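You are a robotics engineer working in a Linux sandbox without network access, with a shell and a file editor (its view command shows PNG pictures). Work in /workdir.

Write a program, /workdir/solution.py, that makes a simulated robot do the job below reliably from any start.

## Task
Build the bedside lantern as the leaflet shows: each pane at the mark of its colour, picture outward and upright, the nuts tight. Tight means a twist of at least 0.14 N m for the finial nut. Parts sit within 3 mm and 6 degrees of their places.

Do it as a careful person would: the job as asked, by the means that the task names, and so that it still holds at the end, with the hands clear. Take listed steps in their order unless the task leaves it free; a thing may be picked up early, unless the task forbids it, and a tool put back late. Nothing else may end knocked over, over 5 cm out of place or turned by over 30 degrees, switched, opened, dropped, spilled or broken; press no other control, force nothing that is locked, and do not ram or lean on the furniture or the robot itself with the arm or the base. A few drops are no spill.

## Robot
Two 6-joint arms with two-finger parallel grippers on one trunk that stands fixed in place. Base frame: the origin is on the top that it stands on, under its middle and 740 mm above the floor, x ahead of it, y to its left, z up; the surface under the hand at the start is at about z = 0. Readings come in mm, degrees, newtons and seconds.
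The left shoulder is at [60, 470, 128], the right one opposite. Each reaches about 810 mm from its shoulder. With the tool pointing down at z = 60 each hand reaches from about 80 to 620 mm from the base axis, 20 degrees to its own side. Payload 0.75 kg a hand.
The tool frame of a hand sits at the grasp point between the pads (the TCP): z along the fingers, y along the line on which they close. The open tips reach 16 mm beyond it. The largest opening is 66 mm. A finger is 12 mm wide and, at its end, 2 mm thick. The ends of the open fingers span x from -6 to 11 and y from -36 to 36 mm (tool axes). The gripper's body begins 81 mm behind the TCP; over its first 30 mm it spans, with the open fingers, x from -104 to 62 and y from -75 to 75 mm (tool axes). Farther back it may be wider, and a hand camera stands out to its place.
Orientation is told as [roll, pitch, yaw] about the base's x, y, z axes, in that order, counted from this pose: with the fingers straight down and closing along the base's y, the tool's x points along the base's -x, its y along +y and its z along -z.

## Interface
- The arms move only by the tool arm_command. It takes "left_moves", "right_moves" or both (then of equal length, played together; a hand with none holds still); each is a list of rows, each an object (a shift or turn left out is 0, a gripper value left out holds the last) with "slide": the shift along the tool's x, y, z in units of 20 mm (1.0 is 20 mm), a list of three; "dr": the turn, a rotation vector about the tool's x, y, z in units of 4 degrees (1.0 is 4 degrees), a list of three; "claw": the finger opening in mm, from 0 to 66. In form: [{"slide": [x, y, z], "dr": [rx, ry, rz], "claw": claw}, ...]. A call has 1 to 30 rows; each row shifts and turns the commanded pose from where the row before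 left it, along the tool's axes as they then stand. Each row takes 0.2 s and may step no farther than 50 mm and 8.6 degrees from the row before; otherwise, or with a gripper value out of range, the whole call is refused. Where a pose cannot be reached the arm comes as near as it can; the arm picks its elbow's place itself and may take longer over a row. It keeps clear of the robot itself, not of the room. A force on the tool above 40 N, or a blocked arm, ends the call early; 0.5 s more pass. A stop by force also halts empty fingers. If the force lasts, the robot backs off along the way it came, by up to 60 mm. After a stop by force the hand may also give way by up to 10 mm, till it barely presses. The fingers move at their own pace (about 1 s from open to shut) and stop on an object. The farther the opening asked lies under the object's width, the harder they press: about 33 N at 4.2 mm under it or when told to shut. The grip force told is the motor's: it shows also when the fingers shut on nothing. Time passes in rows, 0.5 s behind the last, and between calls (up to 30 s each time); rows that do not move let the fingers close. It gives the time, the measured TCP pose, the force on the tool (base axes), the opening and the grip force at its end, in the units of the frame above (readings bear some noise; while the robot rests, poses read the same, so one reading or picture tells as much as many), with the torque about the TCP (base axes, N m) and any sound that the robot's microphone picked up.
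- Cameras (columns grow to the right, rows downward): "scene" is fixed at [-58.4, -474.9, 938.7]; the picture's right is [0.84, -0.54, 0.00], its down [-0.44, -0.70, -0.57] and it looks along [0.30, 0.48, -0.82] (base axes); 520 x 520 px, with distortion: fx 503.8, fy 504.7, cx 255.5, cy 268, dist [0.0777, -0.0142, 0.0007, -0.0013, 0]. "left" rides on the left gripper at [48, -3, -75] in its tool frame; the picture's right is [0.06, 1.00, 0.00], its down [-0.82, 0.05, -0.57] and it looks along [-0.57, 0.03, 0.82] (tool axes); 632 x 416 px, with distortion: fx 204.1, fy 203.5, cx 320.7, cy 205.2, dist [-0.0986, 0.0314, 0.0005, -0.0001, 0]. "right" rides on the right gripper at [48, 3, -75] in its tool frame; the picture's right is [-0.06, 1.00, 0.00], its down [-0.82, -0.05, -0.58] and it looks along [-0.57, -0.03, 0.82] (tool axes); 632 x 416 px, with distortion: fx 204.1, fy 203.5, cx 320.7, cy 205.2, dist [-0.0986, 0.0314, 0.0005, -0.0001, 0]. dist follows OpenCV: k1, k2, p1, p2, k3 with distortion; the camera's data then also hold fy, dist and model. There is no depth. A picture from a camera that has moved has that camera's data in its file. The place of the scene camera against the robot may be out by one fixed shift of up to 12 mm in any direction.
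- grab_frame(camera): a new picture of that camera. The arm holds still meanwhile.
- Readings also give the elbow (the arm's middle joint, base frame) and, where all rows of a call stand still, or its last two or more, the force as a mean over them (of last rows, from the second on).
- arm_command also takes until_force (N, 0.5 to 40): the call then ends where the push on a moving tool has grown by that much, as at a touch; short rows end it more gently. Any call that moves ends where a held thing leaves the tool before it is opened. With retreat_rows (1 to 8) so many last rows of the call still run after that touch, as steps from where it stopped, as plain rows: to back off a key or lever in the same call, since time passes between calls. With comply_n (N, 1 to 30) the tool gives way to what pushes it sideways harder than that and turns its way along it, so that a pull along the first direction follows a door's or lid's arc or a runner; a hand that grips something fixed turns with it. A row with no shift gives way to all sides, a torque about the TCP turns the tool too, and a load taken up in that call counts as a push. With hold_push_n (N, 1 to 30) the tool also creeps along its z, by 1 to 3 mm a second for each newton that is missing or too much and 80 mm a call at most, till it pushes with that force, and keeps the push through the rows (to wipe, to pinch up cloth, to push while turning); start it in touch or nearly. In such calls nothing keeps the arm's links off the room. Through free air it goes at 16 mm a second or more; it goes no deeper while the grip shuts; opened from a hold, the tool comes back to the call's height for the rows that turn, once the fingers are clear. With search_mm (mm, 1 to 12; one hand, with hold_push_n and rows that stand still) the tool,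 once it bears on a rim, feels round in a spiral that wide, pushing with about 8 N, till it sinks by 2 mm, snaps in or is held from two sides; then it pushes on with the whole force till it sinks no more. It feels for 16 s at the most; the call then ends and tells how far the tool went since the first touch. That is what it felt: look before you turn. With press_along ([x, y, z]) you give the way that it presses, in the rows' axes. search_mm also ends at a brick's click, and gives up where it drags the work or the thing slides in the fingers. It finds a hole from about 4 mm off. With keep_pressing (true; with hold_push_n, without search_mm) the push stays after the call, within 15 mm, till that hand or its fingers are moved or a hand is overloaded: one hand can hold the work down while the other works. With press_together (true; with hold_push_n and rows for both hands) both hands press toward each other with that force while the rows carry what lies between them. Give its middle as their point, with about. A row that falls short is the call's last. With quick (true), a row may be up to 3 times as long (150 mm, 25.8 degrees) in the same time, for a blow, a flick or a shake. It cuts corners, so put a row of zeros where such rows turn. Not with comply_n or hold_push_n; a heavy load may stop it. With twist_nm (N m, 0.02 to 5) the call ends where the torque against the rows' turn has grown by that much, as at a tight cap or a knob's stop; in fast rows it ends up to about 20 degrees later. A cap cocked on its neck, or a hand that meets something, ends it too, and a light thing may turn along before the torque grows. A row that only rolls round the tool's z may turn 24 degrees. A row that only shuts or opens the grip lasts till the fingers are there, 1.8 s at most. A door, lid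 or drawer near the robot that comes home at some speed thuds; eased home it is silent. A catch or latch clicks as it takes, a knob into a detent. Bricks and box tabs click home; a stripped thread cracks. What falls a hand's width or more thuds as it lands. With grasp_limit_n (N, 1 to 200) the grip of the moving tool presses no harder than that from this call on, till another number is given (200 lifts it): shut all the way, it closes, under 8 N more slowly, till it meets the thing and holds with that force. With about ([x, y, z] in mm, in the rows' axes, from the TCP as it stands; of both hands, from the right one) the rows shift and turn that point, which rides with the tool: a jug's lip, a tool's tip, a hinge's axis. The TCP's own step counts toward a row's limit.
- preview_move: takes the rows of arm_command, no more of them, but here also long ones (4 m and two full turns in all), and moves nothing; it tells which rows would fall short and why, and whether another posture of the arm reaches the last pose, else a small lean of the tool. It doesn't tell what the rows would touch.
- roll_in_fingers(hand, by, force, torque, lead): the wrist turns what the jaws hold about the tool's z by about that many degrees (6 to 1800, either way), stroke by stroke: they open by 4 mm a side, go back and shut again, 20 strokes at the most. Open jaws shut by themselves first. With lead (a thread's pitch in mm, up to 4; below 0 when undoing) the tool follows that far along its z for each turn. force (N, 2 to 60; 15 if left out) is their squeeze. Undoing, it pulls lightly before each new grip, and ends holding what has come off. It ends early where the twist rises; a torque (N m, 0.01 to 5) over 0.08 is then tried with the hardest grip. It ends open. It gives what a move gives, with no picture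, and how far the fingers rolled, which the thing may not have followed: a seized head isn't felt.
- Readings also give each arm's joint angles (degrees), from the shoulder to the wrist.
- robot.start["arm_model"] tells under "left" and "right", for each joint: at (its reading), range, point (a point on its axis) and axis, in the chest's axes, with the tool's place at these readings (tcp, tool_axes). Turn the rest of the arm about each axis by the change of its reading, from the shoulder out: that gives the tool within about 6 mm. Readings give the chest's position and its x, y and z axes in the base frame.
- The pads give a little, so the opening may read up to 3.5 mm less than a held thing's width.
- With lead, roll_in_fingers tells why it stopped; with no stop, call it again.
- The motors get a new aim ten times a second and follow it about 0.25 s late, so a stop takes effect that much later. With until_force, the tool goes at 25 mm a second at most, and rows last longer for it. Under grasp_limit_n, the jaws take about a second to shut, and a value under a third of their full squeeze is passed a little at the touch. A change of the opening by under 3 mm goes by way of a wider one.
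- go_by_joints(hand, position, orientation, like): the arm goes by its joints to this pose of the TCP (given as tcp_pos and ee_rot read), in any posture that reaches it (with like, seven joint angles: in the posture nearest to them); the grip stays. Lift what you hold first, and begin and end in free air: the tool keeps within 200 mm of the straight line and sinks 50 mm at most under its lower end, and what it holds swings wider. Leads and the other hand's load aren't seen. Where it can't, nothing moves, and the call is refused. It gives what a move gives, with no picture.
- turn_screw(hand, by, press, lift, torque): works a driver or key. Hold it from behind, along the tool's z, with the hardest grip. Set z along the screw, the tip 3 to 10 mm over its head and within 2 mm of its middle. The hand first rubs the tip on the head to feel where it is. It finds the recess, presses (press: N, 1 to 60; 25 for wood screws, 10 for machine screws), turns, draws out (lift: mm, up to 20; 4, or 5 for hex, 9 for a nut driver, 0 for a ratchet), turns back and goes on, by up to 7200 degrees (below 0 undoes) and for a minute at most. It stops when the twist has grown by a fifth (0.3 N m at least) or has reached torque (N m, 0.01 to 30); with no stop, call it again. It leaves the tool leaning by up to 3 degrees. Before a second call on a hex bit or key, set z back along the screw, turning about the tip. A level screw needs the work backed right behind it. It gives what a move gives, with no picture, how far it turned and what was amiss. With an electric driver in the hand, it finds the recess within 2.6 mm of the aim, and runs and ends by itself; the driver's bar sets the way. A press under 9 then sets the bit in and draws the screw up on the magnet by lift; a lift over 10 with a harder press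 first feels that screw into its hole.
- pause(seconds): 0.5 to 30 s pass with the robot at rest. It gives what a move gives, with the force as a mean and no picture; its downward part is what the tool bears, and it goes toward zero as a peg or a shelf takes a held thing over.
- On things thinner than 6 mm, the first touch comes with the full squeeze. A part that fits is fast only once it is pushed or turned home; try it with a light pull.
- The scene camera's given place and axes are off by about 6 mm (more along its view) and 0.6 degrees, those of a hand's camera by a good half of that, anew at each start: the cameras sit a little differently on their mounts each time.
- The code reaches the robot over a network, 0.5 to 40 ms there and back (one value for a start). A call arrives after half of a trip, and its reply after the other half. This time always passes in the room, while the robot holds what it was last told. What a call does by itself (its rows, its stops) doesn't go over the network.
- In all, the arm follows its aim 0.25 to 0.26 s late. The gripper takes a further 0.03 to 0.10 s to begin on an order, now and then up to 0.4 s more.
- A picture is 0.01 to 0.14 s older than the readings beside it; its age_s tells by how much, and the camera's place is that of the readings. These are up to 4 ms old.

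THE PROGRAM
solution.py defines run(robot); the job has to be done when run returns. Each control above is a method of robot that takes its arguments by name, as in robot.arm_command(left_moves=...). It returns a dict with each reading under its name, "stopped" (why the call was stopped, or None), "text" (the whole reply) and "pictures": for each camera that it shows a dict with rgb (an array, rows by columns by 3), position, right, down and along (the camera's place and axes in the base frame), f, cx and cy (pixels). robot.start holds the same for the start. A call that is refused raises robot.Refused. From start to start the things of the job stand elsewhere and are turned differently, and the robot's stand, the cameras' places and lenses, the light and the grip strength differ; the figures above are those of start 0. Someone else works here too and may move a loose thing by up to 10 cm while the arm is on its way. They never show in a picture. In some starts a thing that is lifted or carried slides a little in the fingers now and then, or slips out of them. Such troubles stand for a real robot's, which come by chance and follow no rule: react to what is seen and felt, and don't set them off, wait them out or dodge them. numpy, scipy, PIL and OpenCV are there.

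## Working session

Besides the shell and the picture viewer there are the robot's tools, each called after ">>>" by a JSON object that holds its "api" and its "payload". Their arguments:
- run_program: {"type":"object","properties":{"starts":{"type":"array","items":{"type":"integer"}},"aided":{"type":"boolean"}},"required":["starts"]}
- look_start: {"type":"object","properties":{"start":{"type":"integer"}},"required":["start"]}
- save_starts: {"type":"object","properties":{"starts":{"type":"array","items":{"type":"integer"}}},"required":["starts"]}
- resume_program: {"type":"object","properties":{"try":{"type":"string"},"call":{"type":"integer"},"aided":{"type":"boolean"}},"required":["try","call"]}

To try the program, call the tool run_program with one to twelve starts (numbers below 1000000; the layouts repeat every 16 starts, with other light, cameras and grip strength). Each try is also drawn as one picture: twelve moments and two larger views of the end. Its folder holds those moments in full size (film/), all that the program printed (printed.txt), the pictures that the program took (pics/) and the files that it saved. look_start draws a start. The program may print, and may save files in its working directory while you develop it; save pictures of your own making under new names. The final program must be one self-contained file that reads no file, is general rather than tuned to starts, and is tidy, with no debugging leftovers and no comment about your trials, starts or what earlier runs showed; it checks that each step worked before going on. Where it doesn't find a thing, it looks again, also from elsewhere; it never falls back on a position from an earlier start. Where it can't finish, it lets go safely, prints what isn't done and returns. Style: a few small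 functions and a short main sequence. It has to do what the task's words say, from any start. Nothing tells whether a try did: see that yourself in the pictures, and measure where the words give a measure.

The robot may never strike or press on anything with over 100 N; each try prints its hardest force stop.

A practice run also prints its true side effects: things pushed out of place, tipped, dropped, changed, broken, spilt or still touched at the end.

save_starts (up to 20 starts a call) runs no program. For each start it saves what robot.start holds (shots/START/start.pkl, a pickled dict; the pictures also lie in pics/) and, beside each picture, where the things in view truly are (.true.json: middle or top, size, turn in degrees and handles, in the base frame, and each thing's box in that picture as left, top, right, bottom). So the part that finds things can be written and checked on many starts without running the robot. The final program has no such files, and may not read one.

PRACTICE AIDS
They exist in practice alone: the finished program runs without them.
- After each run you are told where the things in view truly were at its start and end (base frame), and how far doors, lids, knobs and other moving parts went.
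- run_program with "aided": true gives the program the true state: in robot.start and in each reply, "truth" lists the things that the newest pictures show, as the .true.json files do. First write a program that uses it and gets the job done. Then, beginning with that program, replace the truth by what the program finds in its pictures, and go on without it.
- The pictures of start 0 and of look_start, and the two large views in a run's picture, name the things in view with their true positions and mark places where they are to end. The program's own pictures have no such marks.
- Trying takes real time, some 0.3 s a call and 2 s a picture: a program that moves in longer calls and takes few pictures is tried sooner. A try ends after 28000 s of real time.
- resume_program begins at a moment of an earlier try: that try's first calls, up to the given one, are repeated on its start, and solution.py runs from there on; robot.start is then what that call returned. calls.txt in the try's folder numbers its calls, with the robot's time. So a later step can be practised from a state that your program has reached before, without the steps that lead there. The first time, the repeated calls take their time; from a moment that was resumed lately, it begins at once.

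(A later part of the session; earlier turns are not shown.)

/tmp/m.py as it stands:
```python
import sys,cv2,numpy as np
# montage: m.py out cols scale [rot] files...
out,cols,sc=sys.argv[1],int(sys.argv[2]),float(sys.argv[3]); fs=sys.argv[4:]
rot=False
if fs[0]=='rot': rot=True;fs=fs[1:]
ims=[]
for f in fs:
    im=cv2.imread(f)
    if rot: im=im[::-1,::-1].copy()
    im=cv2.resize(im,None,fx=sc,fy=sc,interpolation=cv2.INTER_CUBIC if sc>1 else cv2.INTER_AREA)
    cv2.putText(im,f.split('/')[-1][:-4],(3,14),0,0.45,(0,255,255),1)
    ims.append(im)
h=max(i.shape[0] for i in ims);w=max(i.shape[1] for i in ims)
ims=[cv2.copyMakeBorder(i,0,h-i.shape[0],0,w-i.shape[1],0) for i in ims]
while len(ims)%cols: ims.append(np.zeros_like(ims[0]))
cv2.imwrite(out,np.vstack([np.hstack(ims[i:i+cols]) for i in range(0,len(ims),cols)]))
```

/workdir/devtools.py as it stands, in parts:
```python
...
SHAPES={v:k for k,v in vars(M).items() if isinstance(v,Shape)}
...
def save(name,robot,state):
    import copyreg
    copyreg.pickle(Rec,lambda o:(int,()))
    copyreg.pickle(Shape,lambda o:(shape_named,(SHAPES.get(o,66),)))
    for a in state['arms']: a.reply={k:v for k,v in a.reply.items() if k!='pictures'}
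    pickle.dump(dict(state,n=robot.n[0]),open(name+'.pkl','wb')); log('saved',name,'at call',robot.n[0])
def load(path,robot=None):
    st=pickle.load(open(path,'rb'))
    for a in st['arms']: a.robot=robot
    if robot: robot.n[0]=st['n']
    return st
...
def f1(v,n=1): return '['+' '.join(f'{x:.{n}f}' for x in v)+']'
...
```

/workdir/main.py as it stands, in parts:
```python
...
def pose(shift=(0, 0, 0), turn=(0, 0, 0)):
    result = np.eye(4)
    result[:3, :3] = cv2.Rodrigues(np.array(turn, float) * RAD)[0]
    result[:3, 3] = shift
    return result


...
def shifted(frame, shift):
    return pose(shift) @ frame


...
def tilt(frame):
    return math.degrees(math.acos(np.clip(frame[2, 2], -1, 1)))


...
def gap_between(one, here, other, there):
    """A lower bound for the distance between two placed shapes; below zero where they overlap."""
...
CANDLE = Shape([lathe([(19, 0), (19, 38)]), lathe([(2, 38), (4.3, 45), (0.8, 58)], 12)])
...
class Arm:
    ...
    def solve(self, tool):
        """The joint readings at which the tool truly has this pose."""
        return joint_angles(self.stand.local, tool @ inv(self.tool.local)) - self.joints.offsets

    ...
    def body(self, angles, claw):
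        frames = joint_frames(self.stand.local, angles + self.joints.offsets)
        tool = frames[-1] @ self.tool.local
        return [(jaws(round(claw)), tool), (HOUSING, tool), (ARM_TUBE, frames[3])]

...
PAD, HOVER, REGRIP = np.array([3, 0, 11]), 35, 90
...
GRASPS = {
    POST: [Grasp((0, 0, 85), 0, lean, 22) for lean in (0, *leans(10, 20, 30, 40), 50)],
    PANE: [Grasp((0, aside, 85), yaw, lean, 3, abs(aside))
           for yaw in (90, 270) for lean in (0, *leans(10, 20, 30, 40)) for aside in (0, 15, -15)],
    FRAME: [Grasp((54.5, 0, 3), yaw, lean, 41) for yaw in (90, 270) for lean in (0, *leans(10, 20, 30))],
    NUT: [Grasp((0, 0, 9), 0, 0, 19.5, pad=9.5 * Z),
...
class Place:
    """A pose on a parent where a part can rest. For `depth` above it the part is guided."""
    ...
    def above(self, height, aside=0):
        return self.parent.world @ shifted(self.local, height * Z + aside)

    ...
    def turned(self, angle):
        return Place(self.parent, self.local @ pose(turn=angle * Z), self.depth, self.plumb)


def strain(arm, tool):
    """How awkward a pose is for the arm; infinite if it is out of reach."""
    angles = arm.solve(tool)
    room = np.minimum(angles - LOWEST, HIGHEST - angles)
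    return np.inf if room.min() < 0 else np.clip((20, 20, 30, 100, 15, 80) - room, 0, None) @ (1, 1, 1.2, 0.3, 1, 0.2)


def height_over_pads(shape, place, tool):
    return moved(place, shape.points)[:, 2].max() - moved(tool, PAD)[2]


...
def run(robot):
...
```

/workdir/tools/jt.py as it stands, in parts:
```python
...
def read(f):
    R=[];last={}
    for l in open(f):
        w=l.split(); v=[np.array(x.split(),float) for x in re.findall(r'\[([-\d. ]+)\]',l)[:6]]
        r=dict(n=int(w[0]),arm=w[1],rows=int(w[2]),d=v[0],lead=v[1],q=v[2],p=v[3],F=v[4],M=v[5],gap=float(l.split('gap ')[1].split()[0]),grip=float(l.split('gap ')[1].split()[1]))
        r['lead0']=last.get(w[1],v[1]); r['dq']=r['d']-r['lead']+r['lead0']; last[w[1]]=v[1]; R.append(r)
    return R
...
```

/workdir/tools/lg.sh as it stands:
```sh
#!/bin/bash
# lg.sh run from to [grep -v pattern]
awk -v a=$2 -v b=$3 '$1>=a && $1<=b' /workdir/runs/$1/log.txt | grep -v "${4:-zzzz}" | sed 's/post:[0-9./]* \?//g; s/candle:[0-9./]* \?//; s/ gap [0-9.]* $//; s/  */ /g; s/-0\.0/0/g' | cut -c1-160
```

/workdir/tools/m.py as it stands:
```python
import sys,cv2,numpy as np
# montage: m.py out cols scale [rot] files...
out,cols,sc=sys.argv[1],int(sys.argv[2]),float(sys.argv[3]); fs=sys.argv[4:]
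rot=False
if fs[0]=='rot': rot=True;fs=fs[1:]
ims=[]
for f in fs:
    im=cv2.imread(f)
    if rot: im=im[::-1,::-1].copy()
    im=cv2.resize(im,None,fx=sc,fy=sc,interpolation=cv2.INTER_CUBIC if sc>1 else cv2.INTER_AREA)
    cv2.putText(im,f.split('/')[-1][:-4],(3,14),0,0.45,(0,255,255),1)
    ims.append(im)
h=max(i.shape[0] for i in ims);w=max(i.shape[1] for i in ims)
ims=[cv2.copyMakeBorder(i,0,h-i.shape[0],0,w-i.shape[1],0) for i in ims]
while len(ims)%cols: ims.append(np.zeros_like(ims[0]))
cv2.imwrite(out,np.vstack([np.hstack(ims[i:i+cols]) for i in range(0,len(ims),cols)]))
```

View /tmp/a.png

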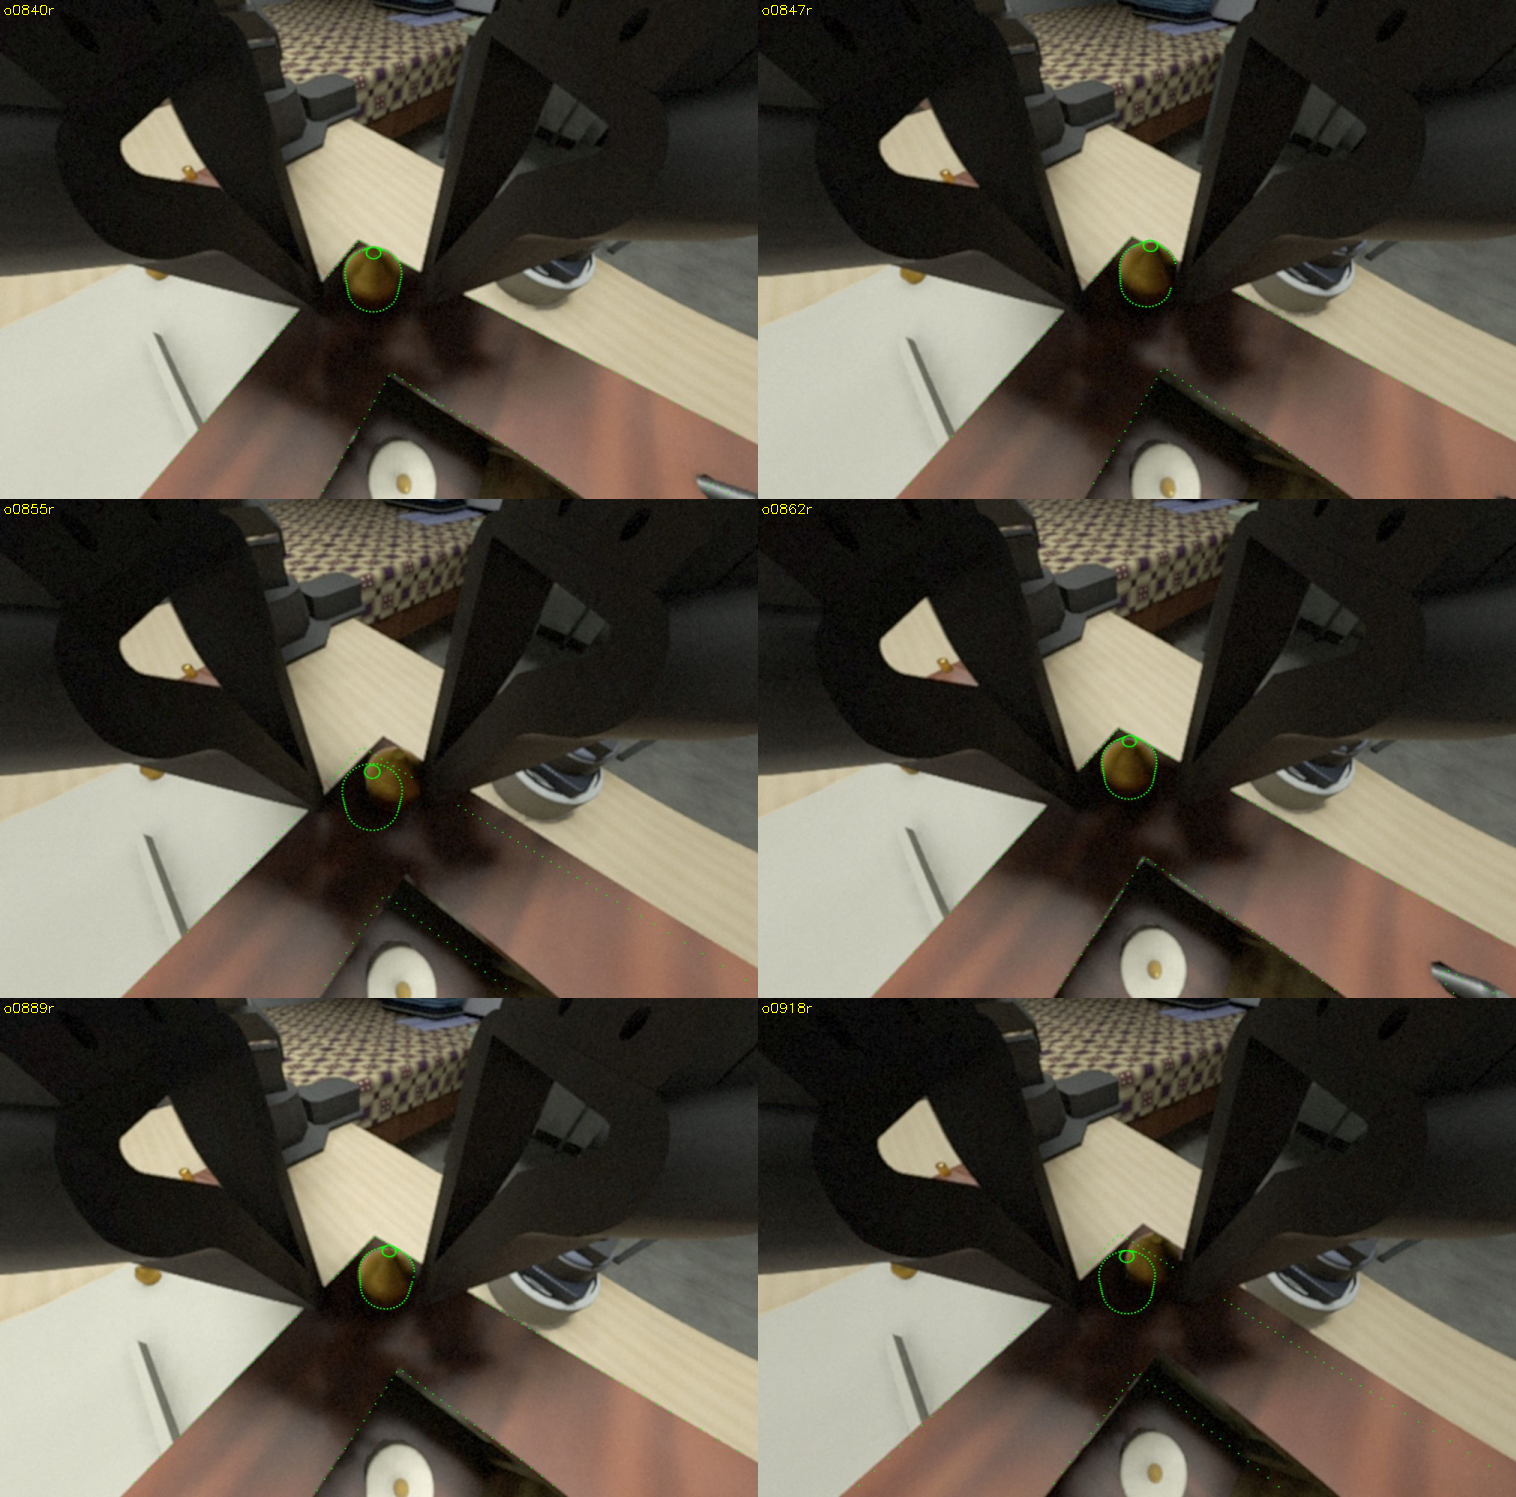

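```bash
cd /workdir; ls runs/040_start8/pics | head -12; ls runs/040_start8/pics | wc -l; head -12 runs/040_start8/calls.txt | cut -c1-150; python3 - <<'EOF'
import pickle
f=open('runs/040_start8/replies.pkl','rb'); st=pickle.load(f); n=0;G=[]
while True:
    try: k,kw,r=pickle.load(f)
    except EOFError: break
    n+=1
    if k=='grab_frame': G.append((n,kw['camera']))
print(n,len(G),G[:8],G[-3:]); print(r.keys())
EOF
ls runs/040_start8/pics | tail -4
```

```text
000_left.json
000_left.png
000_right.json
000_right.png
000_scene.json
000_scene.png
008_left.json
008_left.png
011_left.json
011_left.png
013_left.json
013_left.png
934
1 1.4 s arm_command
2 2.7 s arm_command
3 3.5 s go_by_joints
4 6.5 s arm_command
5 7.2 s go_by_joints
6 10.2 s arm_command
7 10.2 s grab_frame
8 12.4 s arm_command
9 12.5 s grab_frame
10 15.5 s arm_command
11 15.5 s grab_frame
12 18.6 s arm_command
1433 464 [(7, 'left'), (9, 'left'), (11, 'left'), (13, 'left'), (15, 'left'), (17, 'left'), (19, 'left'), (21, 'left')] [(1428, 'right'), (1430, 'right'), (1432, 'right')]
dict_keys(['stopped', 'clock', 'left_tcp_pos', 'left_ee_rot', 'left_contact_force', 'left_moment', 'left_finger_gap', 'left_grip_force', 'left_joint angles', 'left_elbow', 'right_tcp_pos', 'right_ee_rot', 'right_contact_force', 'right_moment', 'right_finger_gap', 'right_grip_force', 'right_joint angles', 'right_elbow', "right joints allow a turn about the tool's z of", 'chest position', 'chest axes', 'pictures'])
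997_right.json
997_right.png
999_right.json
999_right.png
```

```bash
cd /workdir; cat runs/040_start12/log.txt | tail -8 | cut -c1-400; tools/lg.sh 040_start4 150 500 'look\|steer' | head -120
```

```text
50  look r top frame:0.82/0.3 base:0.70/0.2
50 STOCK base[223 0 8] post[122 141 9] post[122 207 9] post[122 273 9] post[122 339 9] yellow pane[223 171 9] green pane[222 306 9] blue pane[342 171 10] red pane[343 306 10] top frame[308 -205 20] roof[507 -371 0] candle[39 64 0] nut[351 -341 9] nut[432 -287 0] nut[192 -374 9] nut[258 -317 9]
saved s00 at call 50
56  look l candle:0.80/3.6
56  look l candle:0.59/3.9
56  look l candle:0.77/1.0
56 INSPECT candle True [53.1 66.7 19.0] tilt 87 true[28 65 19]y92.0t90 d[4 -1 -1]
END 58 cpu 47
167 SLIDE_BASE l t 215.0 gap 36.4 [243.7 9.9 54.9] [0.8 0.3 -2.2 0.5 -0.6 -0.7] true[236 8 56]y-157.0t1 d[-4 -2 -1]
171 RELEASE l t 220.7 gap 54.5 [244.1 9.8 125.5] [0.0 0.0 18.0 0.0 0.0 0.0] true[236 8 56]y-157.0t1 d[-4 -2 0]
171 DONE candle t 220.7 cpu 45 base [240.7 10.0 8.7 -0.2 -0.3 -0.6]
171 PLAN post [228 143 9] left lean -20.0 effort [4, 21] to [185 -44 27] STOP 0.7 s
179 TAKE_HOLD l t 231.5 gap 21.1 [228.9 142.3 104.2] [0.2 0.0 0.5 0.0 0.1 0.0] true[225 140 69]y-90.0t0 d[-4 -1 2]
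181 along 30.0 at [0.5 0.4 30.4] [-0.1 0.2 -0.6] F [-1 -0 -4]
182 along 51.0 at [1.3 1.0 51.5] [0 0.1 -0.5] F [-0 -1 -4]
184 CHECK_HOLD l t 235.0 gap 21.1 [230.1 142.9 155.4] [-0.6 0.3 -0.9 0.3 0.8 -0.2] true[227 140 120]y-91.0t0 d[-3 -2 -0]
186 WATCH r t 241.9 gap 65.9 [271.0 -193.9 279.0] [32.8 -0.2 89.5 -0.2 -159.2 -0.5] true[227 140 120]y-91.0t0 d[43 182 -140]
186 INSERT post l aside [0.0 0.0 0.0]
190 CHECK_HOLD l t 238.0 gap 21.1 [183.9 -40.2 295.6] [0 0.2 0 0.3 0.7 0.1] true[180 -44 259]y-91.0t1 d[-4 -2 -0]
201 along 139 at [1.4 -0.4 138.8] [0.4 -0.1 0.3] F [2 -11 5]
203 along 134.5 at [0.1 -0.2 135.9] [0.1 0 -0.1] F [2 -12 4]
204 along 130 at [0.1 -0.5 129.4] [0.1 0.1 0] F [2 -12 4]
208 CHECK_HOLD l t 252.4 gap 21.1 [184.6 -42.6 253.0] [0.0 0.2 0.2 0.3 0.7 0.3] true[181 -46 216]y-91.0t1 d[-4 -2 -0]
209 along 119 at [0.3 0.2 119.1] [0.1 -0.1 -0.4] F [4 -12 3]
213 CHECK_HOLD l t 254.2 gap 21.1 [184.4 -42.0 242.5] [-0.1 0.2 0.4 0.3 0.8 0.4] true[181 -45 206]y-91.0t1 d[-4 -2 0]
214 along 96.9 at [0.3 0.0 97.3] [0.1 -0.1 0] F [2 -12 3]
215 along 75.3 at [-1.0 -0.2 76.7] [-0.1 -0.2 -0.2] F [4 -13 2]
216 along 54.7 at [-0.8 -0.9 57.8] [0.1 -0.6 -0.4] F [0 -2 4]
217 along 35.8 at [-0.3 -1.3 34.1] [0.2 -0.6 -0.5] F [1 -3 3]
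218 along 17.0 at [-0.5 -1.7 17.2] [0.2 -0.8 -0.3] F [-0 -3 4]
219 along 8.6 at [-0.5 -1.4 8.9] [0.2 -0.7 -0.2] F [0 -3 3]
220 along 4.5 at [-0.4 -1.3 3.8] [0.2 -0.6 -0.2] F [0 -3 3]
221 along 0.8 at [-0.5 -1.3 1.2] [0.2 -0.6 -0.1] F [-1 -2 3]
222 along -1.8 at [-0.2 -2.1 0.1] [0.2 -0.8 -0.2] F [0 -0 8]
223 along -2.9 at [-0.3 -2.2 0.1] [0.2 -0.9 -0.5] F [-0 -0 10]
224 along -2.9 at [0 -3.0 0.0] [0.3 -1.1 -0.4] F [-0 1 15]
228 CHECK_HOLD l t 265.8 gap 21.1 [183.9 -44.0 123.3] [-0.2 0.4 0.0 0.3 1.0 0.3] true[180 -46 87]y-91.0t0 d[-4 -0 -0]
228 NOTIN post depth 136 at [0.5 -4.4 0] [0.2 -0.8 0.1] true[180 -46 87]y-91.0t0 d[-4 -0 -0]
230 along 30.0 at [0.8 -3.7 30.4] [0.1 -0.6 0.0] F [-0 -2 -4]
231 along 60.4 at [0.6 -4.0 60.5] [0.3 -0.7 -0.5] F [1 -2 -4]
232 along 90.5 at [0.6 -4.2 91.8] [0.3 -1.0 0.0] F [0 0 -4]
233 along 121.8 at [0.8 -3.9 122.0] [0.3 -1.2 -0.2] F [-2 9 -4]
234 along 152.0 at [2.3 -4.1 151.8] [0.5 -0.9 0.0] F [-3 10 -6]
235 along 164.0 at [2.1 -4.0 164.3] [0.5 -1.0 -0.2] F [-2 10 -6]
235 INSERT post l aside [-0.5 0.6 0.0]
239 CHECK_HOLD l t 275.4 gap 21.1 [184.8 -42.2 287.9] [-0.4 0.3 0 0.2 1.3 0.2] true[181 -45 251]y-91.0t1 d[-5 -1 -1]
250 along 139 at [0.3 -0.3 137.5] [-0.1 -0.2 0.2] F [3 -13 4]
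256 along 134.5 at [0.2 -1.7 135.2] [0.0 -0.8 -0.2] F [3 -12 4]
257 along 130 at [0.2 -2.1 130.3] [0 -0.9 -0.1] F [3 -12 5]
261 CHECK_HOLD l t 288.9 gap 21.1 [184.0 -41.5 253.2] [-0.4 0.3 0.1 0.1 1.4 0.2] true[180 -45 217]y-91.0t0 d[-4 -1 0]
262 along 119 at [0.4 -1.6 119.5] [0.0 -0.8 0.1] F [2 -12 4]
266 CHECK_HOLD l t 290.7 gap 21.1 [184.3 -41.2 242.0] [-0.5 0.3 0.0 0.2 1.5 0.2] true[180 -45 206]y-91.0t0 d[-5 -2 0]
267 along 97.0 at [0.6 -1.5 97.6] [0.0 -0.6 0.0] F [3 -12 3]
268 along 75.6 at [0.7 -1.5 77.7] [0.1 -0.6 0.0] F [2 -10 2]
269 along 55.7 at [0 -1.8 54.6] [0.1 -0.8 -0.1] F [0 -1 3]
270 along 32.6 at [0.6 -2.0 32.1] [0.1 -0.7 0.2] F [-0 -1 2]
271 along 16.0 at [0.1 -1.8 16.4] [0.1 -0.7 0] F [0 -2 4]
272 along 8.2 at [0.2 -2.2 9.4] [0.2 -0.9 0.1] F [1 -2 3]
273 along 4.7 at [-0.4 -2.1 5.2] [0.1 -1.0 0.1] F [0 -2 3]
274 along 2.2 at [-0.3 -1.9 1.8] [0.2 -0.9 0.1] F [0 -1 2]
275 along -1.2 at [-0.1 -2.6 0.6] [0.2 -1.1 0.2] F [-0 -2 8]
276 along -2.4 at [0 -3.6 0.7] [0.2 -1.3 0] F [-2 2 10]
277 along -2.3 at [0.0 -4.0 0.6] [0.2 -1.4 -0.1] F [-1 2 14]
281 CHECK_HOLD l t 302.2 gap 21.1 [183.9 -43.1 123.1] [-0.6 0.4 -0.1 0.2 1.8 0.1] true[180 -46 87]y-91.0t0 d[-4 -1 -0]
281 NOTIN post depth 136 at [0.8 -4.8 0.2] [0.1 -1.1 0.5] true[180 -46 87]y-91.0t0 d[-4 -1 -0]
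283 along 30.2 at [1.0 -4.6 30.9] [0 -0.9 0.4] F [-0 -1 -4]
284 along 60.9 at [1.1 -5.3 61.5] [0.1 -1.1 0.1] F [1 -5 -1]
285 along 91.5 at [0.5 -4.9 90.1] [0.0 -1.0 0.0] F [0 -2 -3]
286 along 120.1 at [0.9 -4.6 121.9] [0.2 -1.0 0.3] F [-1 8 -4]
287 along 151.9 at [1.5 -4.9 152.3] [0.2 -1.3 0.1] F [-2 9 -5]
288 along 164.0 at [1.6 -5.0 164.5] [0.3 -1.3 0] F [-2 9 -5]
288 INSERT post l aside [-0.9 0.9 0.0]
292 CHECK_HOLD l t 311.6 gap 21.1 [184.0 -42.3 287.6] [-0.6 0.3 -0.1 0.2 2.1 0.1] true[180 -46 251]y-91.0t0 d[-5 -1 -1]
301 along 139 at [-1.0 0 139.1] [-0.1 -0.2 0.3] F [4 -12 4]
304 along 134.5 at [-0.3 0.9 136.8] [0.1 0.0 0] F [2 -11 6]
305 along 130 at [-0.4 0.7 136.8] [0.2 -0.7 0.1] F [1 -8 8]
306 along 130 at [-0.1 0.1 136.8] [0.5 -1.6 0.0] F [1 -5 11]
307 WIGGLE F [-2 3 -1]
308 along 130 at [0.7 1.0 130.8] [0.3 -1.4 0.1] F [1 -3 3]
312 CHECK_HOLD l t 327.1 gap 21.1 [184.0 -37.6 253.7] [-0.5 0.3 0.3 0.1 1.4 0.1] true[180 -43 217]y-91.0t3 d[-5 -2 -0]
313 along 119 at [0.3 0.0 114.8] [0.4 -2.0 -0.6] F [1 -8 3]
317 CHECK_HOLD l t 328.9 gap 21.1 [183.6 -38.6 238.1] [-0.4 0.3 0.3 0.1 1.1 0.1] true[180 -44 202]y-91.0t3 d[-4 -2 0]
318 along 92.7 at [0.1 -2.2 95.1] [0.6 -2.3 -0.7] F [2 -9 8]
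319 along 73.1 at [-0.2 -4.3 74.2] [0.7 -2.8 -0.6] F [0 -4 3]
320 along 52.2 at [-2.3 -1.0 43.6] [0.3 -1.7 -0.9] F [-0 -4 4]
321 along 21.8 at [-2.5 -0.1 21.6] [0.2 -1.5 -0.6] F [0 -2 3]
322 along 10.8 at [-2.4 -0.1 10.5] [0.2 -1.5 -0.4] F [-0 -1 4]
323 along 5.2 at [-2.4 -0.1 4.7] [0.2 -1.5 -0.4] F [-0 -0 2]
324 along 1.7 at [-2.9 -0.3 2.4] [0.2 -1.5 -0.8] F [-0 -2 4]
325 along -0.6 at [-3.0 -0.2 0.0] [0.3 -1.5 -0.9] F [0 -2 4]
326 along -3.0 at [-3.1 -1.9 -1.1] [0.3 -1.9 -0.9] F [-0 -3 6]
327 along -4.1 at [-3.5 -2.8 -1.7] [0.4 -2.1 -1.0] F [-1 -2 10]
328 along -4.7 at [-3.4 -4.3 -1.7] [0.4 -2.5 -1.0] F [-2 -0 12]
329 along -4.7 at [-3.4 -4.6 -1.8] [0.4 -2.6 -1.0] F [-2 3 15]
333 CHECK_HOLD l t 341.0 gap 21.1 [179.5 -42.6 121.4] [-0.9 0.2 -0.4 0 1.2 0.3] true[176 -45 85]y-91.0t1 d[-4 1 -1]
333 NOTIN post depth 136 at [0.1 -7.8 -0.9] [0.5 -2.6 0.5] true[176 -45 85]y-91.0t1 d[-4 1 -1]
335 along 29.3 at [0.4 -7.2 27.3] [0.5 -2.1 0.4] F [-0 1 -6]
336 along 57.3 at [0 -8.5 58.8] [0.5 -2.6 0.2] F [0 -2 -4]
337 along 88.8 at [1.1 -7.6 89.0] [0.7 -2.6 0.3] F [1 -0 -5]
338 along 119.0 at [0.3 -8.1 120.8] [0.7 -2.8 0.3] F [-3 8 -4]
339 along 150.8 at [2.2 -7.4 150.5] [0.9 -2.6 0.3] F [-2 9 -6]
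340 along 164.0 at [2.1 -8.2 164.3] [0.9 -2.9 0.5] F [-2 10 -6]
340 INSERT post l aside [-0.6 1.0 0.0]
344 CHECK_HOLD l t 350.5 gap 21.1 [180.2 -42.4 286.7] [-1.2 0.1 0.1 0 5.3 0.5] true[177 -46 250]y-91.0t1 d[-4 -2 -1]
351 along 139 at [-0.7 2.0 140.1] [-0.2 0.2 0.1] F [2 -10 4]
357 along 134.5 at [0.0 -0.6 134.9] [-0.1 -0.3 0.1] F [1 -10 3]
358 along 130 at [-0.2 -0.4 130.3] [-0.2 -0.2 0.2] F [3 -11 3]
362 CHECK_HOLD l t 360.9 gap 21.1 [181.1 -39.8 252.8] [-1.1 0.1 -0.1 0.1 5.3 0.5] true[177 -44 217]y-91.0t1 d[-4 -2 -0]
363 along 119 at [-0.1 -0.7 118.1] [-0.3 -0.3 0.4] F [3 -11 3]
367 CHECK_HOLD l t 362.6 gap 21.1 [181.3 -39.7 240.8] [-1.1 0.1 -0.1 0.2 5.3 0.6] true[177 -44 205]y-90.0t1 d[-4 -2 -0]
368 along 96.0 at [-1.6 -0.4 97.2] [-0.4 -0.2 0.2] F [2 -10 3]
369 along 75.2 at [-1.2 -0.7 77.7] [-0.2 -0.5 -0.1] F [1 -3 2]
370 along 55.7 at [-0.4 -1.0 56.2] [-0.2 -0.5 0.3] F [1 -1 5]
371 along 34.2 at [-0.5 -1.2 33.5] [-0.3 -0.5 0.2] F [1 -1 2]
372 along 16.8 at [-0.3 -1.5 17.6] [-0.1 -0.8 0.3] F [-0 -2 4]
373 along 8.8 at [-0.5 -1.0 7.9] [-0.2 -0.5 0.4] F [0 -0 3]
374 along 3.9 at [-0.6 -2.0 5.9] [0 -0.8 -0.3] F [0 -1 6]
375 along 2.9 at [-1.3 -2.2 2.8] [0.0 -0.8 -0.3] F [-1 -1 4]
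376 along -0.2 at [-1.9 -4.1 2.0] [0.1 -1.2 -0.3] F [0 -2 10]
377 WIGGLE F [-0 1 8]
378 along -1.3 at [-2.5 -5.6 1.7] [-0.5 -1.6 0.3] F [-1 -0 11]
382 CHECK_HOLD l t 376.7 gap 21.1 [179.1 -43.2 124.2] [-2.0 0.4 -0.4 0 5.6 0.7] true[176 -46 85]y-91.0t1 d[-4 1 -4]
382 NOTIN post depth 136 at [-0.7 -6.3 2.6] [-0.3 -1.5 0.5] true[176 -46 85]y-91.0t1 d[-4 1 -4]
384 along 32.6 at [-0.9 -6.2 31.3] [-0.3 -1.0 0.3] F [0 -1 -5]
385 along 61.3 at [-0.5 -6.5 62.2] [-0.2 -1.3 0.1] F [1 -1 -5]
386 along 92.2 at [0.4 -6.0 91.0] [0 -1.1 0.5] F [0 -2 -4]
387 along 121.0 at [-0.2 -6.3 125.1] [-0.1 -1.5 0.5] F [-2 8 -4]
388 along 155.1 at [-0.2 -7.5 153.7] [-0.1 -1.6 0.0] F [-2 10 -4]
```

```bash
cd /workdir; cat > tools/replay.py <<'EOF'
"""replay(run, upto): re-runs the program of a run on its recorded replies; raises Done after call `upto`."""
import sys,pickle,os,types,cv2,numpy as np
def use_old(run):
    m=types.ModuleType('main'); sys.modules['main']=m; exec(compile(open(f'/workdir/runs/{run}/main_copy.txt').read(),f'/workdir/runs/{run}/main_copy.txt','exec'),m.__dict__); return m
class Done(BaseException): pass
def records(run):
    f=open(f'/workdir/runs/{run}/replies.pkl','rb'); st=pickle.load(f); R=[]
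    while True:
        try: R.append(pickle.load(f))
        except EOFError: return st,R
class Tape:
    class Refused(Exception): pass
    def __init__(s,run,n=0,upto=10**9,strict=True):
        s.run=run; s.start,s.R=records(run); s.n=[n]; s.upto=upto; s.strict=strict
    def __getattr__(s,k):
        def call(**kw):
            if s.n[0]>=min(s.upto,len(s.R)): raise Done
            k0,kw0,r=s.R[s.n[0]]; s.n[0]+=1; r=dict(r,text='')
            assert not s.strict or (k0==k and kw0.keys()==kw.keys()),('diverged',s.n[0],k,k0)
            if k0=='grab_frame':
                c=kw0['camera']; r['pictures']={c:dict(r['pictures'][c],rgb=cv2.imread(f'/workdir/runs/{s.run}/pics/{s.n[0]+1:03d}_{c}.png')[...,::-1].copy())}
            return r
        return call
def locals_at(tb):
    out={}
    while tb: out[tb.tb_frame.f_code.co_name]=dict(tb.tb_frame.f_locals); tb=tb.tb_next
    return out
def replay(run,upto,M):
    t=Tape(run,0,upto)
    try: M.run(t)
    except Done as e: return t,locals_at(e.__traceback__)
    return t,None
EOF
cat > /tmp/r12.py <<'EOF'
import sys; sys.path[:0]=['/workdir','/workdir/tools']
import replay as RP
M=RP.use_old('040_start12')
from devtools import *
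plan0=M.plan
def plan(arms,t,*a):
    pickle_state=dict(arms=arms,t=t,a=a); print(t.world)
    save('/tmp/st12',tape,pickle_state); raise RP.Done
M.plan=plan
tape=RP.Tape('040_start12')
try: M.run(tape)
except RP.Done: pass
EOF
export OMP_NUM_THREADS=1; cd /tmp; time python3 /tmp/r12.py; cd /workdir/runs/040_start12; python3 ../../tools/m.py /tmp/a.png 3 0.5 o0056*.jpg pics/053_left.png pics/055_left.png pics/057_left.png
```

```text
[ WARN:0@0.770] global loadsave.cpp:275 findDecoder imread_('/workdir/runs/040_start12/pics/010_left.png'): can't open/read file: check file path/integrity
Traceback (most recent call last):
  File "/tmp/r12.py", line 11, in <module>
    try: M.run(tape)
         ~~~~~^^^^^^
  File "/workdir/runs/040_start12/main_copy.txt", line 1484, in run
    base, parts = take_stock(arms)
                  ~~~~~~~~~~^^^^^^
  File "/workdir/runs/040_start12/main_copy.txt", line 1456, in take_stock
    photos += survey(arms)
              ~~~~~~^^^^^^
  File "/workdir/runs/040_start12/main_copy.txt", line 836, in survey
    photos.append(arm.photo())
                  ~~~~~~~~~^^
  File "/workdir/runs/040_start12/main_copy.txt", line 695, in photo
    picture = self.robot.grab_frame(camera=self.name)["pictures"][self.name]
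              ~~~~~~~~~~~~~~~~~~~~~^^^^^^^^^^^^^^^^^^
  File "/workdir/tools/replay.py", line 21, in call
    c=kw0['camera']; r['pictures']={c:dict(r['pictures'][c],rgb=cv2.imread(f'/workdir/runs/{s.run}/pics/{s.n[0]+1:03d}_{c}.png')[...,::-1].copy())}
                                                                ~~~~~~~~~~~~~~~~~~~~~~~~~~~~~~~~~~~~~~~~~~~~~~~~~~~~~~~~~~~~~~~~^^^^^^^^^^
TypeError: 'NoneType' object is not subscriptable

real	0m0.986s
user	0m0.794s
sys	0m0.084s
[ WARN:0@0.019] global loadsave.cpp:275 findDecoder imread_('pics/053_left.png'): can't open/read file: check file path/integrity
Traceback (most recent call last):
  File "/workdir/runs/040_start12/../../tools/m.py", line 10, in <module>
    im=cv2.resize(im,None,fx=sc,fy=sc,interpolation=cv2.INTER_CUBIC if sc>1 else cv2.INTER_AREA)
cv2.error: OpenCV(4.12.0) /io/opencv/modules/imgproc/src/resize.cpp:4208: error: (-215:Assertion failed) !ssize.empty() in function 'resize'
```

View /tmp/a.png

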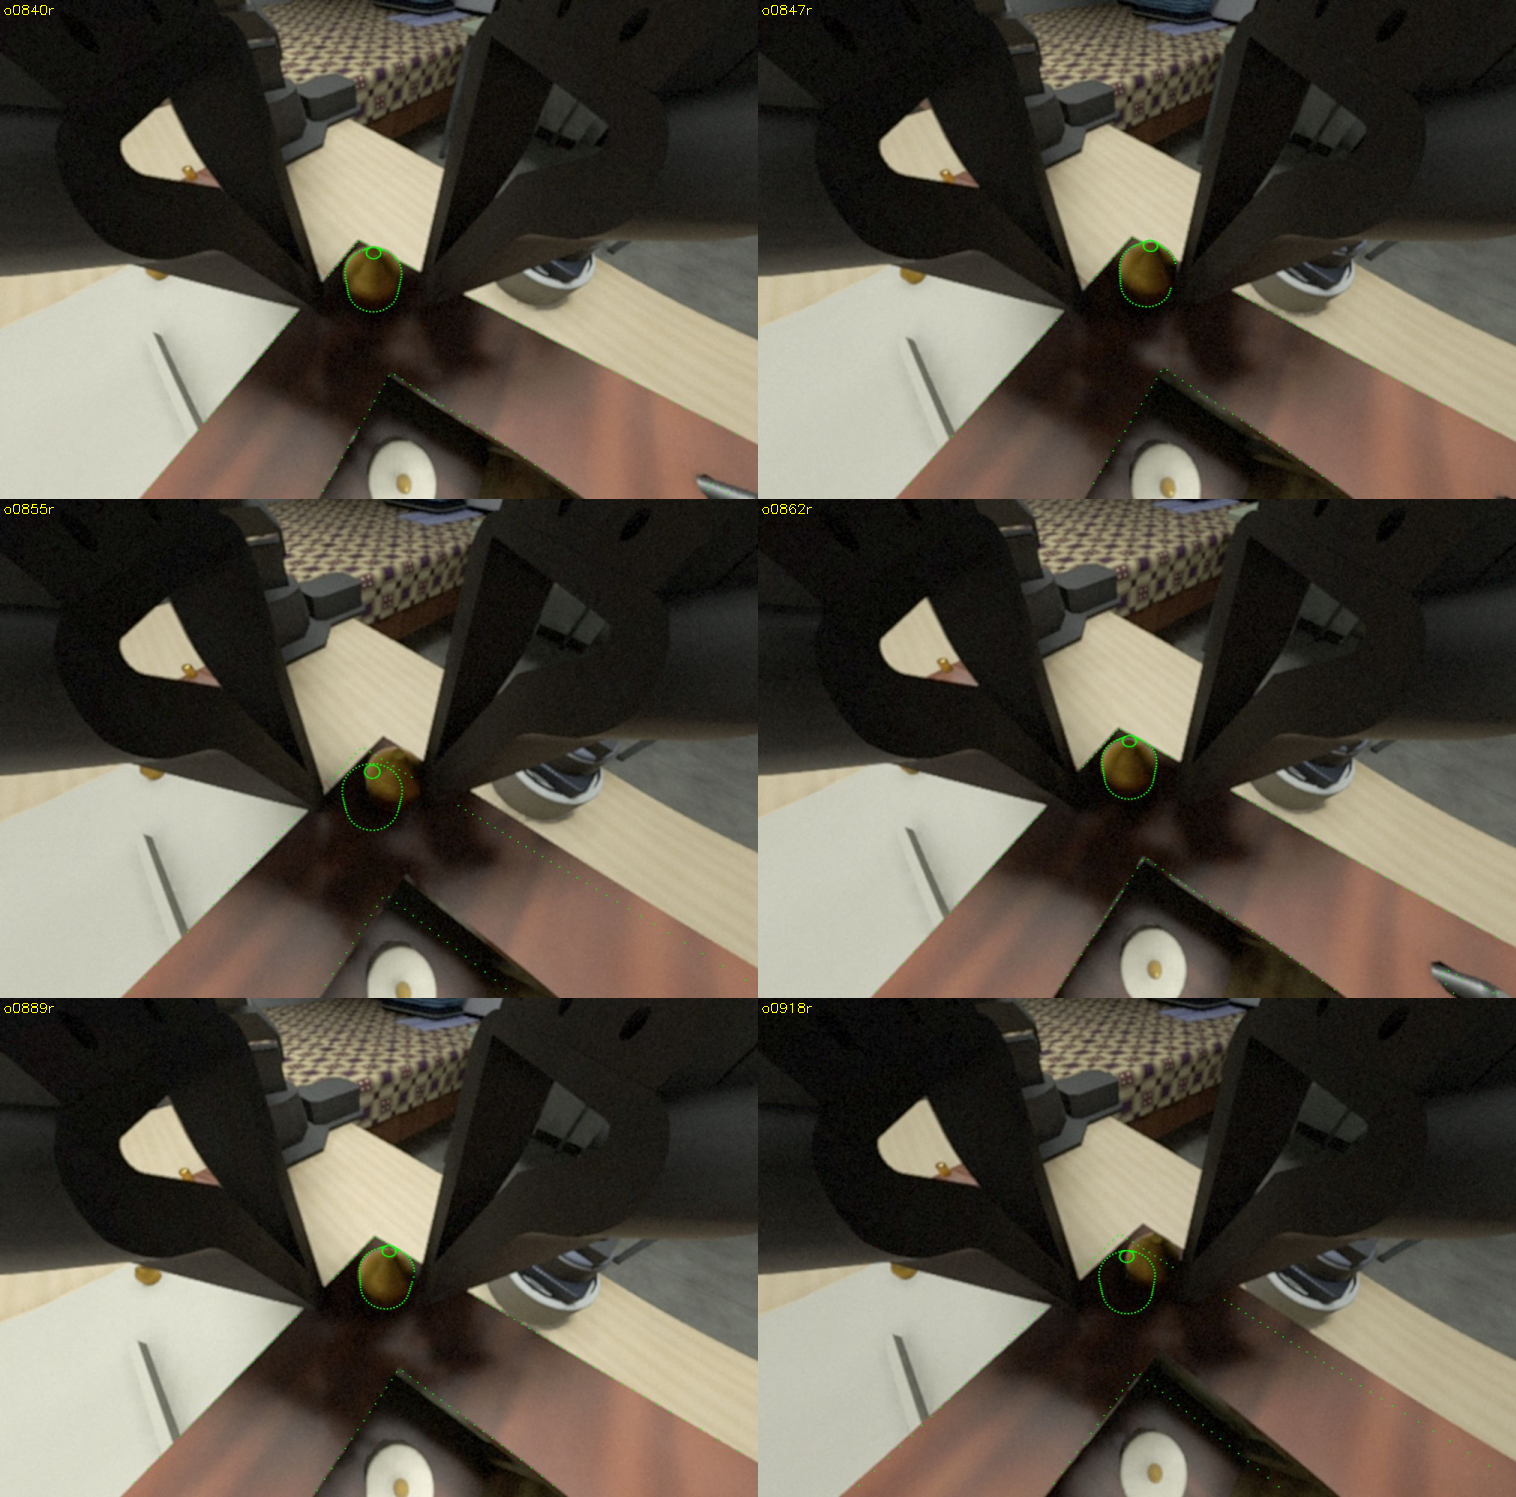

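```bash
cd /workdir; python3 - <<'EOF'
s=open('tools/replay.py').read()
s=s.replace("s.n=[n]; s.upto=upto; s.strict=strict","s.n=[n]; s.upto=upto; s.strict=strict\n        d=f'/workdir/runs/{run}/pics/'; F=sorted((f for f in os.listdir(d) if f.endswith('.png') and not f.startswith('000_')),key=lambda f:int(f.split('_')[0]))\n        s.files=dict(zip([i+1 for i,x in enumerate(s.R) if x[0]=='grab_frame'],[d+f for f in F]))")
s=s.replace("cv2.imread(f'/workdir/runs/{s.run}/pics/{s.n[0]+1:03d}_{c}.png')","cv2.imread(s.files[s.n[0]])")
open('tools/replay.py','w').write(s)
EOF
export OMP_NUM_THREADS=1; cd /tmp; time python3 /tmp/r12.py; cd /workdir/runs/040_start12; python3 ../../tools/m.py /tmp/a.png 2 1 $(ls pics/*left.png | tail -3)
```

```text
[[-0.04  0.04 -1.   53.12]
 [-0.07 -1.   -0.04 66.72]
 [-1.    0.07  0.04 19.05]
 [ 0.    0.    0.    1.  ]]
real	0m22.843s
user	0m21.465s
sys	0m1.086s
```

View /tmp/a.png

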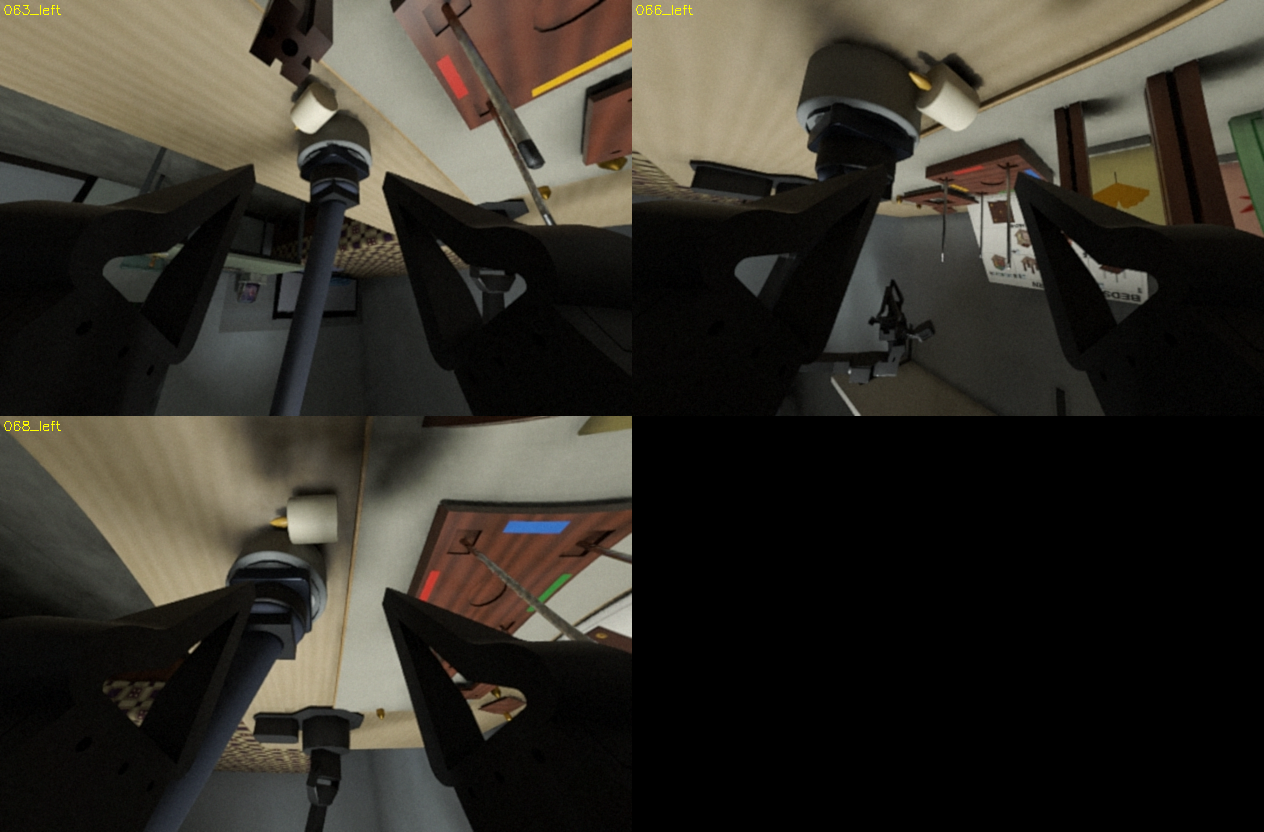

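```bash
cd /workdir; cat > /tmp/q12.py <<'EOF'
import sys; sys.path[:0]=['/workdir','/workdir/tools']
from devtools import *
st=load('/tmp/st12.pkl'); arms,t=st['arms'],st['t']; sc=t.scene
start=Place(t.parent,t.local,0)
def why(body): 
    obs=[(x.shape,x.world,x.name) for x in sc.things if x is not t]+[(*f,SHAPES[f[0]]) for f in sc.fixtures]
    return min((round(gap_between(*b,*o[:2])),i,o[2]) for o in obs for i,b in enumerate(body))
for arm in arms[:1]:
  for g in GRASPS[CANDLE]:
    out=[]
    for angle in range(0,360,15):
        p=start.turned(angle); low=p.above(0)@g.tool
        if strain(arm,low)==np.inf or tilt(low)<110: continue
        top=shifted(low,(height_over_pads(CANDLE,p.above(0),low)+HOVER)*Z)
        tips,*body=arm.body(arm.solve(low),g.opening); body+=arm.body(arm.solve(top),g.opening)
        out.append((angle,round(180-tilt(low)),round(strain(arm,low)+strain(arm,top),0),why([tips]),why(body)))
    print(round(tilt(g.tool@pose(turn=180*Y)))*np.sign(g.tool[2,0]))
    for o in sorted(out,key=lambda o:-min(o[3][0]+8,o[4][0]))[:3]: print('   ',o)
print(f1(arms[0].stand.local[:3,3]),f1(arms[1].stand.local[:3,3]))
EOF
cd /tmp; python3 /tmp/q12.py
```

```text
Traceback (most recent call last):
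  File "/tmp/q12.py", line 3, in <module>
    st=load('/tmp/st12.pkl'); arms,t=st['arms'],st['t']; sc=t.scene
  File "/workdir/devtools.py", line 38, in load
    st=pickle.load(open(path,'rb'))
TypeError: Tape.__getattr__.<locals>.call() takes 0 positional arguments but 1 was given
```

```bash
cd /workdir; python3 - <<'EOF'
s=open('tools/replay.py').read()
s=s.replace("    def __getattr__(s,k):\n","    def __reduce__(s): return (int,())\n    def __getattr__(s,k):\n        if k.startswith('_'): raise AttributeError(k)\n")
open('tools/replay.py','w').write(s)
EOF
export OMP_NUM_THREADS=1; cd /tmp; python3 /tmp/r12.py >/dev/null; python3 /tmp/q12.py
```

```text
-0.0
-20.0
    (15, 69, np.float64(6.0), (-28, 0, 'MAST'), (-48, 0, 'TABLE'))
    (0, 67, np.float64(4.0), (-31, 0, 'MAST'), (-49, 0, 'TABLE'))
    (330, 70, np.float64(6.0), (-37, 0, 'MAST'), (-49, 0, 'TABLE'))
20.0
    (195, 69, np.float64(33.0), (-30, 0, 'MAST'), (-16, 2, 'MAST'))
    (180, 67, np.float64(24.0), (-31, 0, 'MAST'), (-20, 2, 'MAST'))
    (165, 68, np.float64(17.0), (-38, 0, 'MAST'), (-21, 2, 'MAST'))
-40.0
    (30, 55, np.float64(8.0), (-17, 0, 'MAST'), (-10, 0, 'TABLE'))
    (15, 50, np.float64(2.0), (-25, 0, 'MAST'), (-18, 3, 'MAST'))
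    (0, 48, np.float64(0.0), (-29, 0, 'MAST'), (-17, 0, 'MAST'))
40.0
    (195, 50, np.float64(27.0), (-24, 0, 'MAST'), (-16, 3, 'MAST'))
    (225, 63, np.float64(inf), (-7, 0, 'TABLE'), (-18, 0, 'TABLE'))
    (180, 48, np.float64(18.0), (-29, 0, 'MAST'), (-18, 3, 'MAST'))
-50.0
    (30, 48, np.float64(8.0), (-12, 0, 'MAST'), (0, 3, 'MAST'))
    (45, 58, np.float64(18.0), (-5, 0, 'TABLE'), (-12, 0, 'TABLE'))
    (15, 41, np.float64(0.0), (-22, 0, 'MAST'), (-16, 3, 'MAST'))
50.0
    (225, 58, np.float64(inf), (-6, 0, 'TABLE'), (-10, 0, 'TABLE'))
    (195, 41, np.float64(23.0), (-20, 0, 'MAST'), (-17, 3, 'MAST'))
    (180, 38, np.float64(16.0), (-29, 0, 'MAST'), (-17, 0, 'MAST'))
-70.0
    (30, 37, np.float64(8.0), (-5, 0, 'MAST'), (8, 3, 'MAST'))
    (45, 51, np.float64(27.0), (-5, 0, 'TABLE'), (2, 0, 'TABLE'))
    (15, 25, np.float64(0.0), (-15, 0, 'MAST'), (-15, 3, 'MAST'))
70.0
    (225, 51, np.float64(inf), (-5, 0, 'TABLE'), (3, 0, 'TABLE'))
    (210, 37, np.float64(35.0), (-4, 0, 'MAST'), (2, 0, 'post'))
    (195, 25, np.float64(16.0), (-13, 0, 'MAST'), (-10, 0, 'MAST'))
-115.0
    (0, 28, np.float64(12.0), (-8, 0, 'MAST'), (4, 0, 'post'))
    (345, 30, np.float64(7.0), (-14, 0, 'MAST'), (-10, 0, 'MAST'))
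    (15, 33, np.float64(19.0), (-3, 0, 'MAST'), (-15, 0, 'post'))
115.0
    (180, 28, np.float64(0.0), (-8, 0, 'MAST'), (-10, 0, 'base'))
    (135, 48, np.float64(11.0), (-18, 0, 'MAST'), (-15, 0, 'MAST'))
    (150, 37, np.float64(0.0), (-17, 0, 'MAST'), (-15, 0, 'base'))
-80.0
    (45, 49, np.float64(61.0), (-4, 0, 'TABLE'), (7, 0, 'TABLE'))
    (15, 20, np.float64(0.0), (-9, 0, 'MAST'), (-11, 0, 'MAST'))
    (0, 8, np.float64(0.0), (-23, 0, 'MAST'), (-14, 0, 'MAST'))
80.0
    (195, 20, np.float64(9.0), (-6, 0, 'MAST'), (-6, 0, 'MAST'))
    (180, 8, np.float64(5.0), (-20, 0, 'MAST'), (-11, 0, 'MAST'))
    (225, 49, np.float64(inf), (-5, 0, 'TABLE'), (-15, 0, 'post'))
-90.0
    (15, 19, np.float64(4.0), (-3, 0, 'MAST'), (1, 0, 'MAST'))
    (0, 5, np.float64(1.0), (-18, 0, 'MAST'), (-6, 0, 'MAST'))
    (345, 11, np.float64(1.0), (-28, 0, 'MAST'), (-18, 0, 'MAST'))
90.0
    (180, 5, np.float64(0.0), (-14, 0, 'MAST'), (-1, 0, 'MAST'))
    (195, 19, np.float64(4.0), (-3, 0, 'MAST'), (-7, 0, 'post'))
    (165, 11, np.float64(0.0), (-23, 0, 'MAST'), (-16, 0, 'MAST'))
[60.7 473.3 127.4] [58.3 -472.8 132.4]
```

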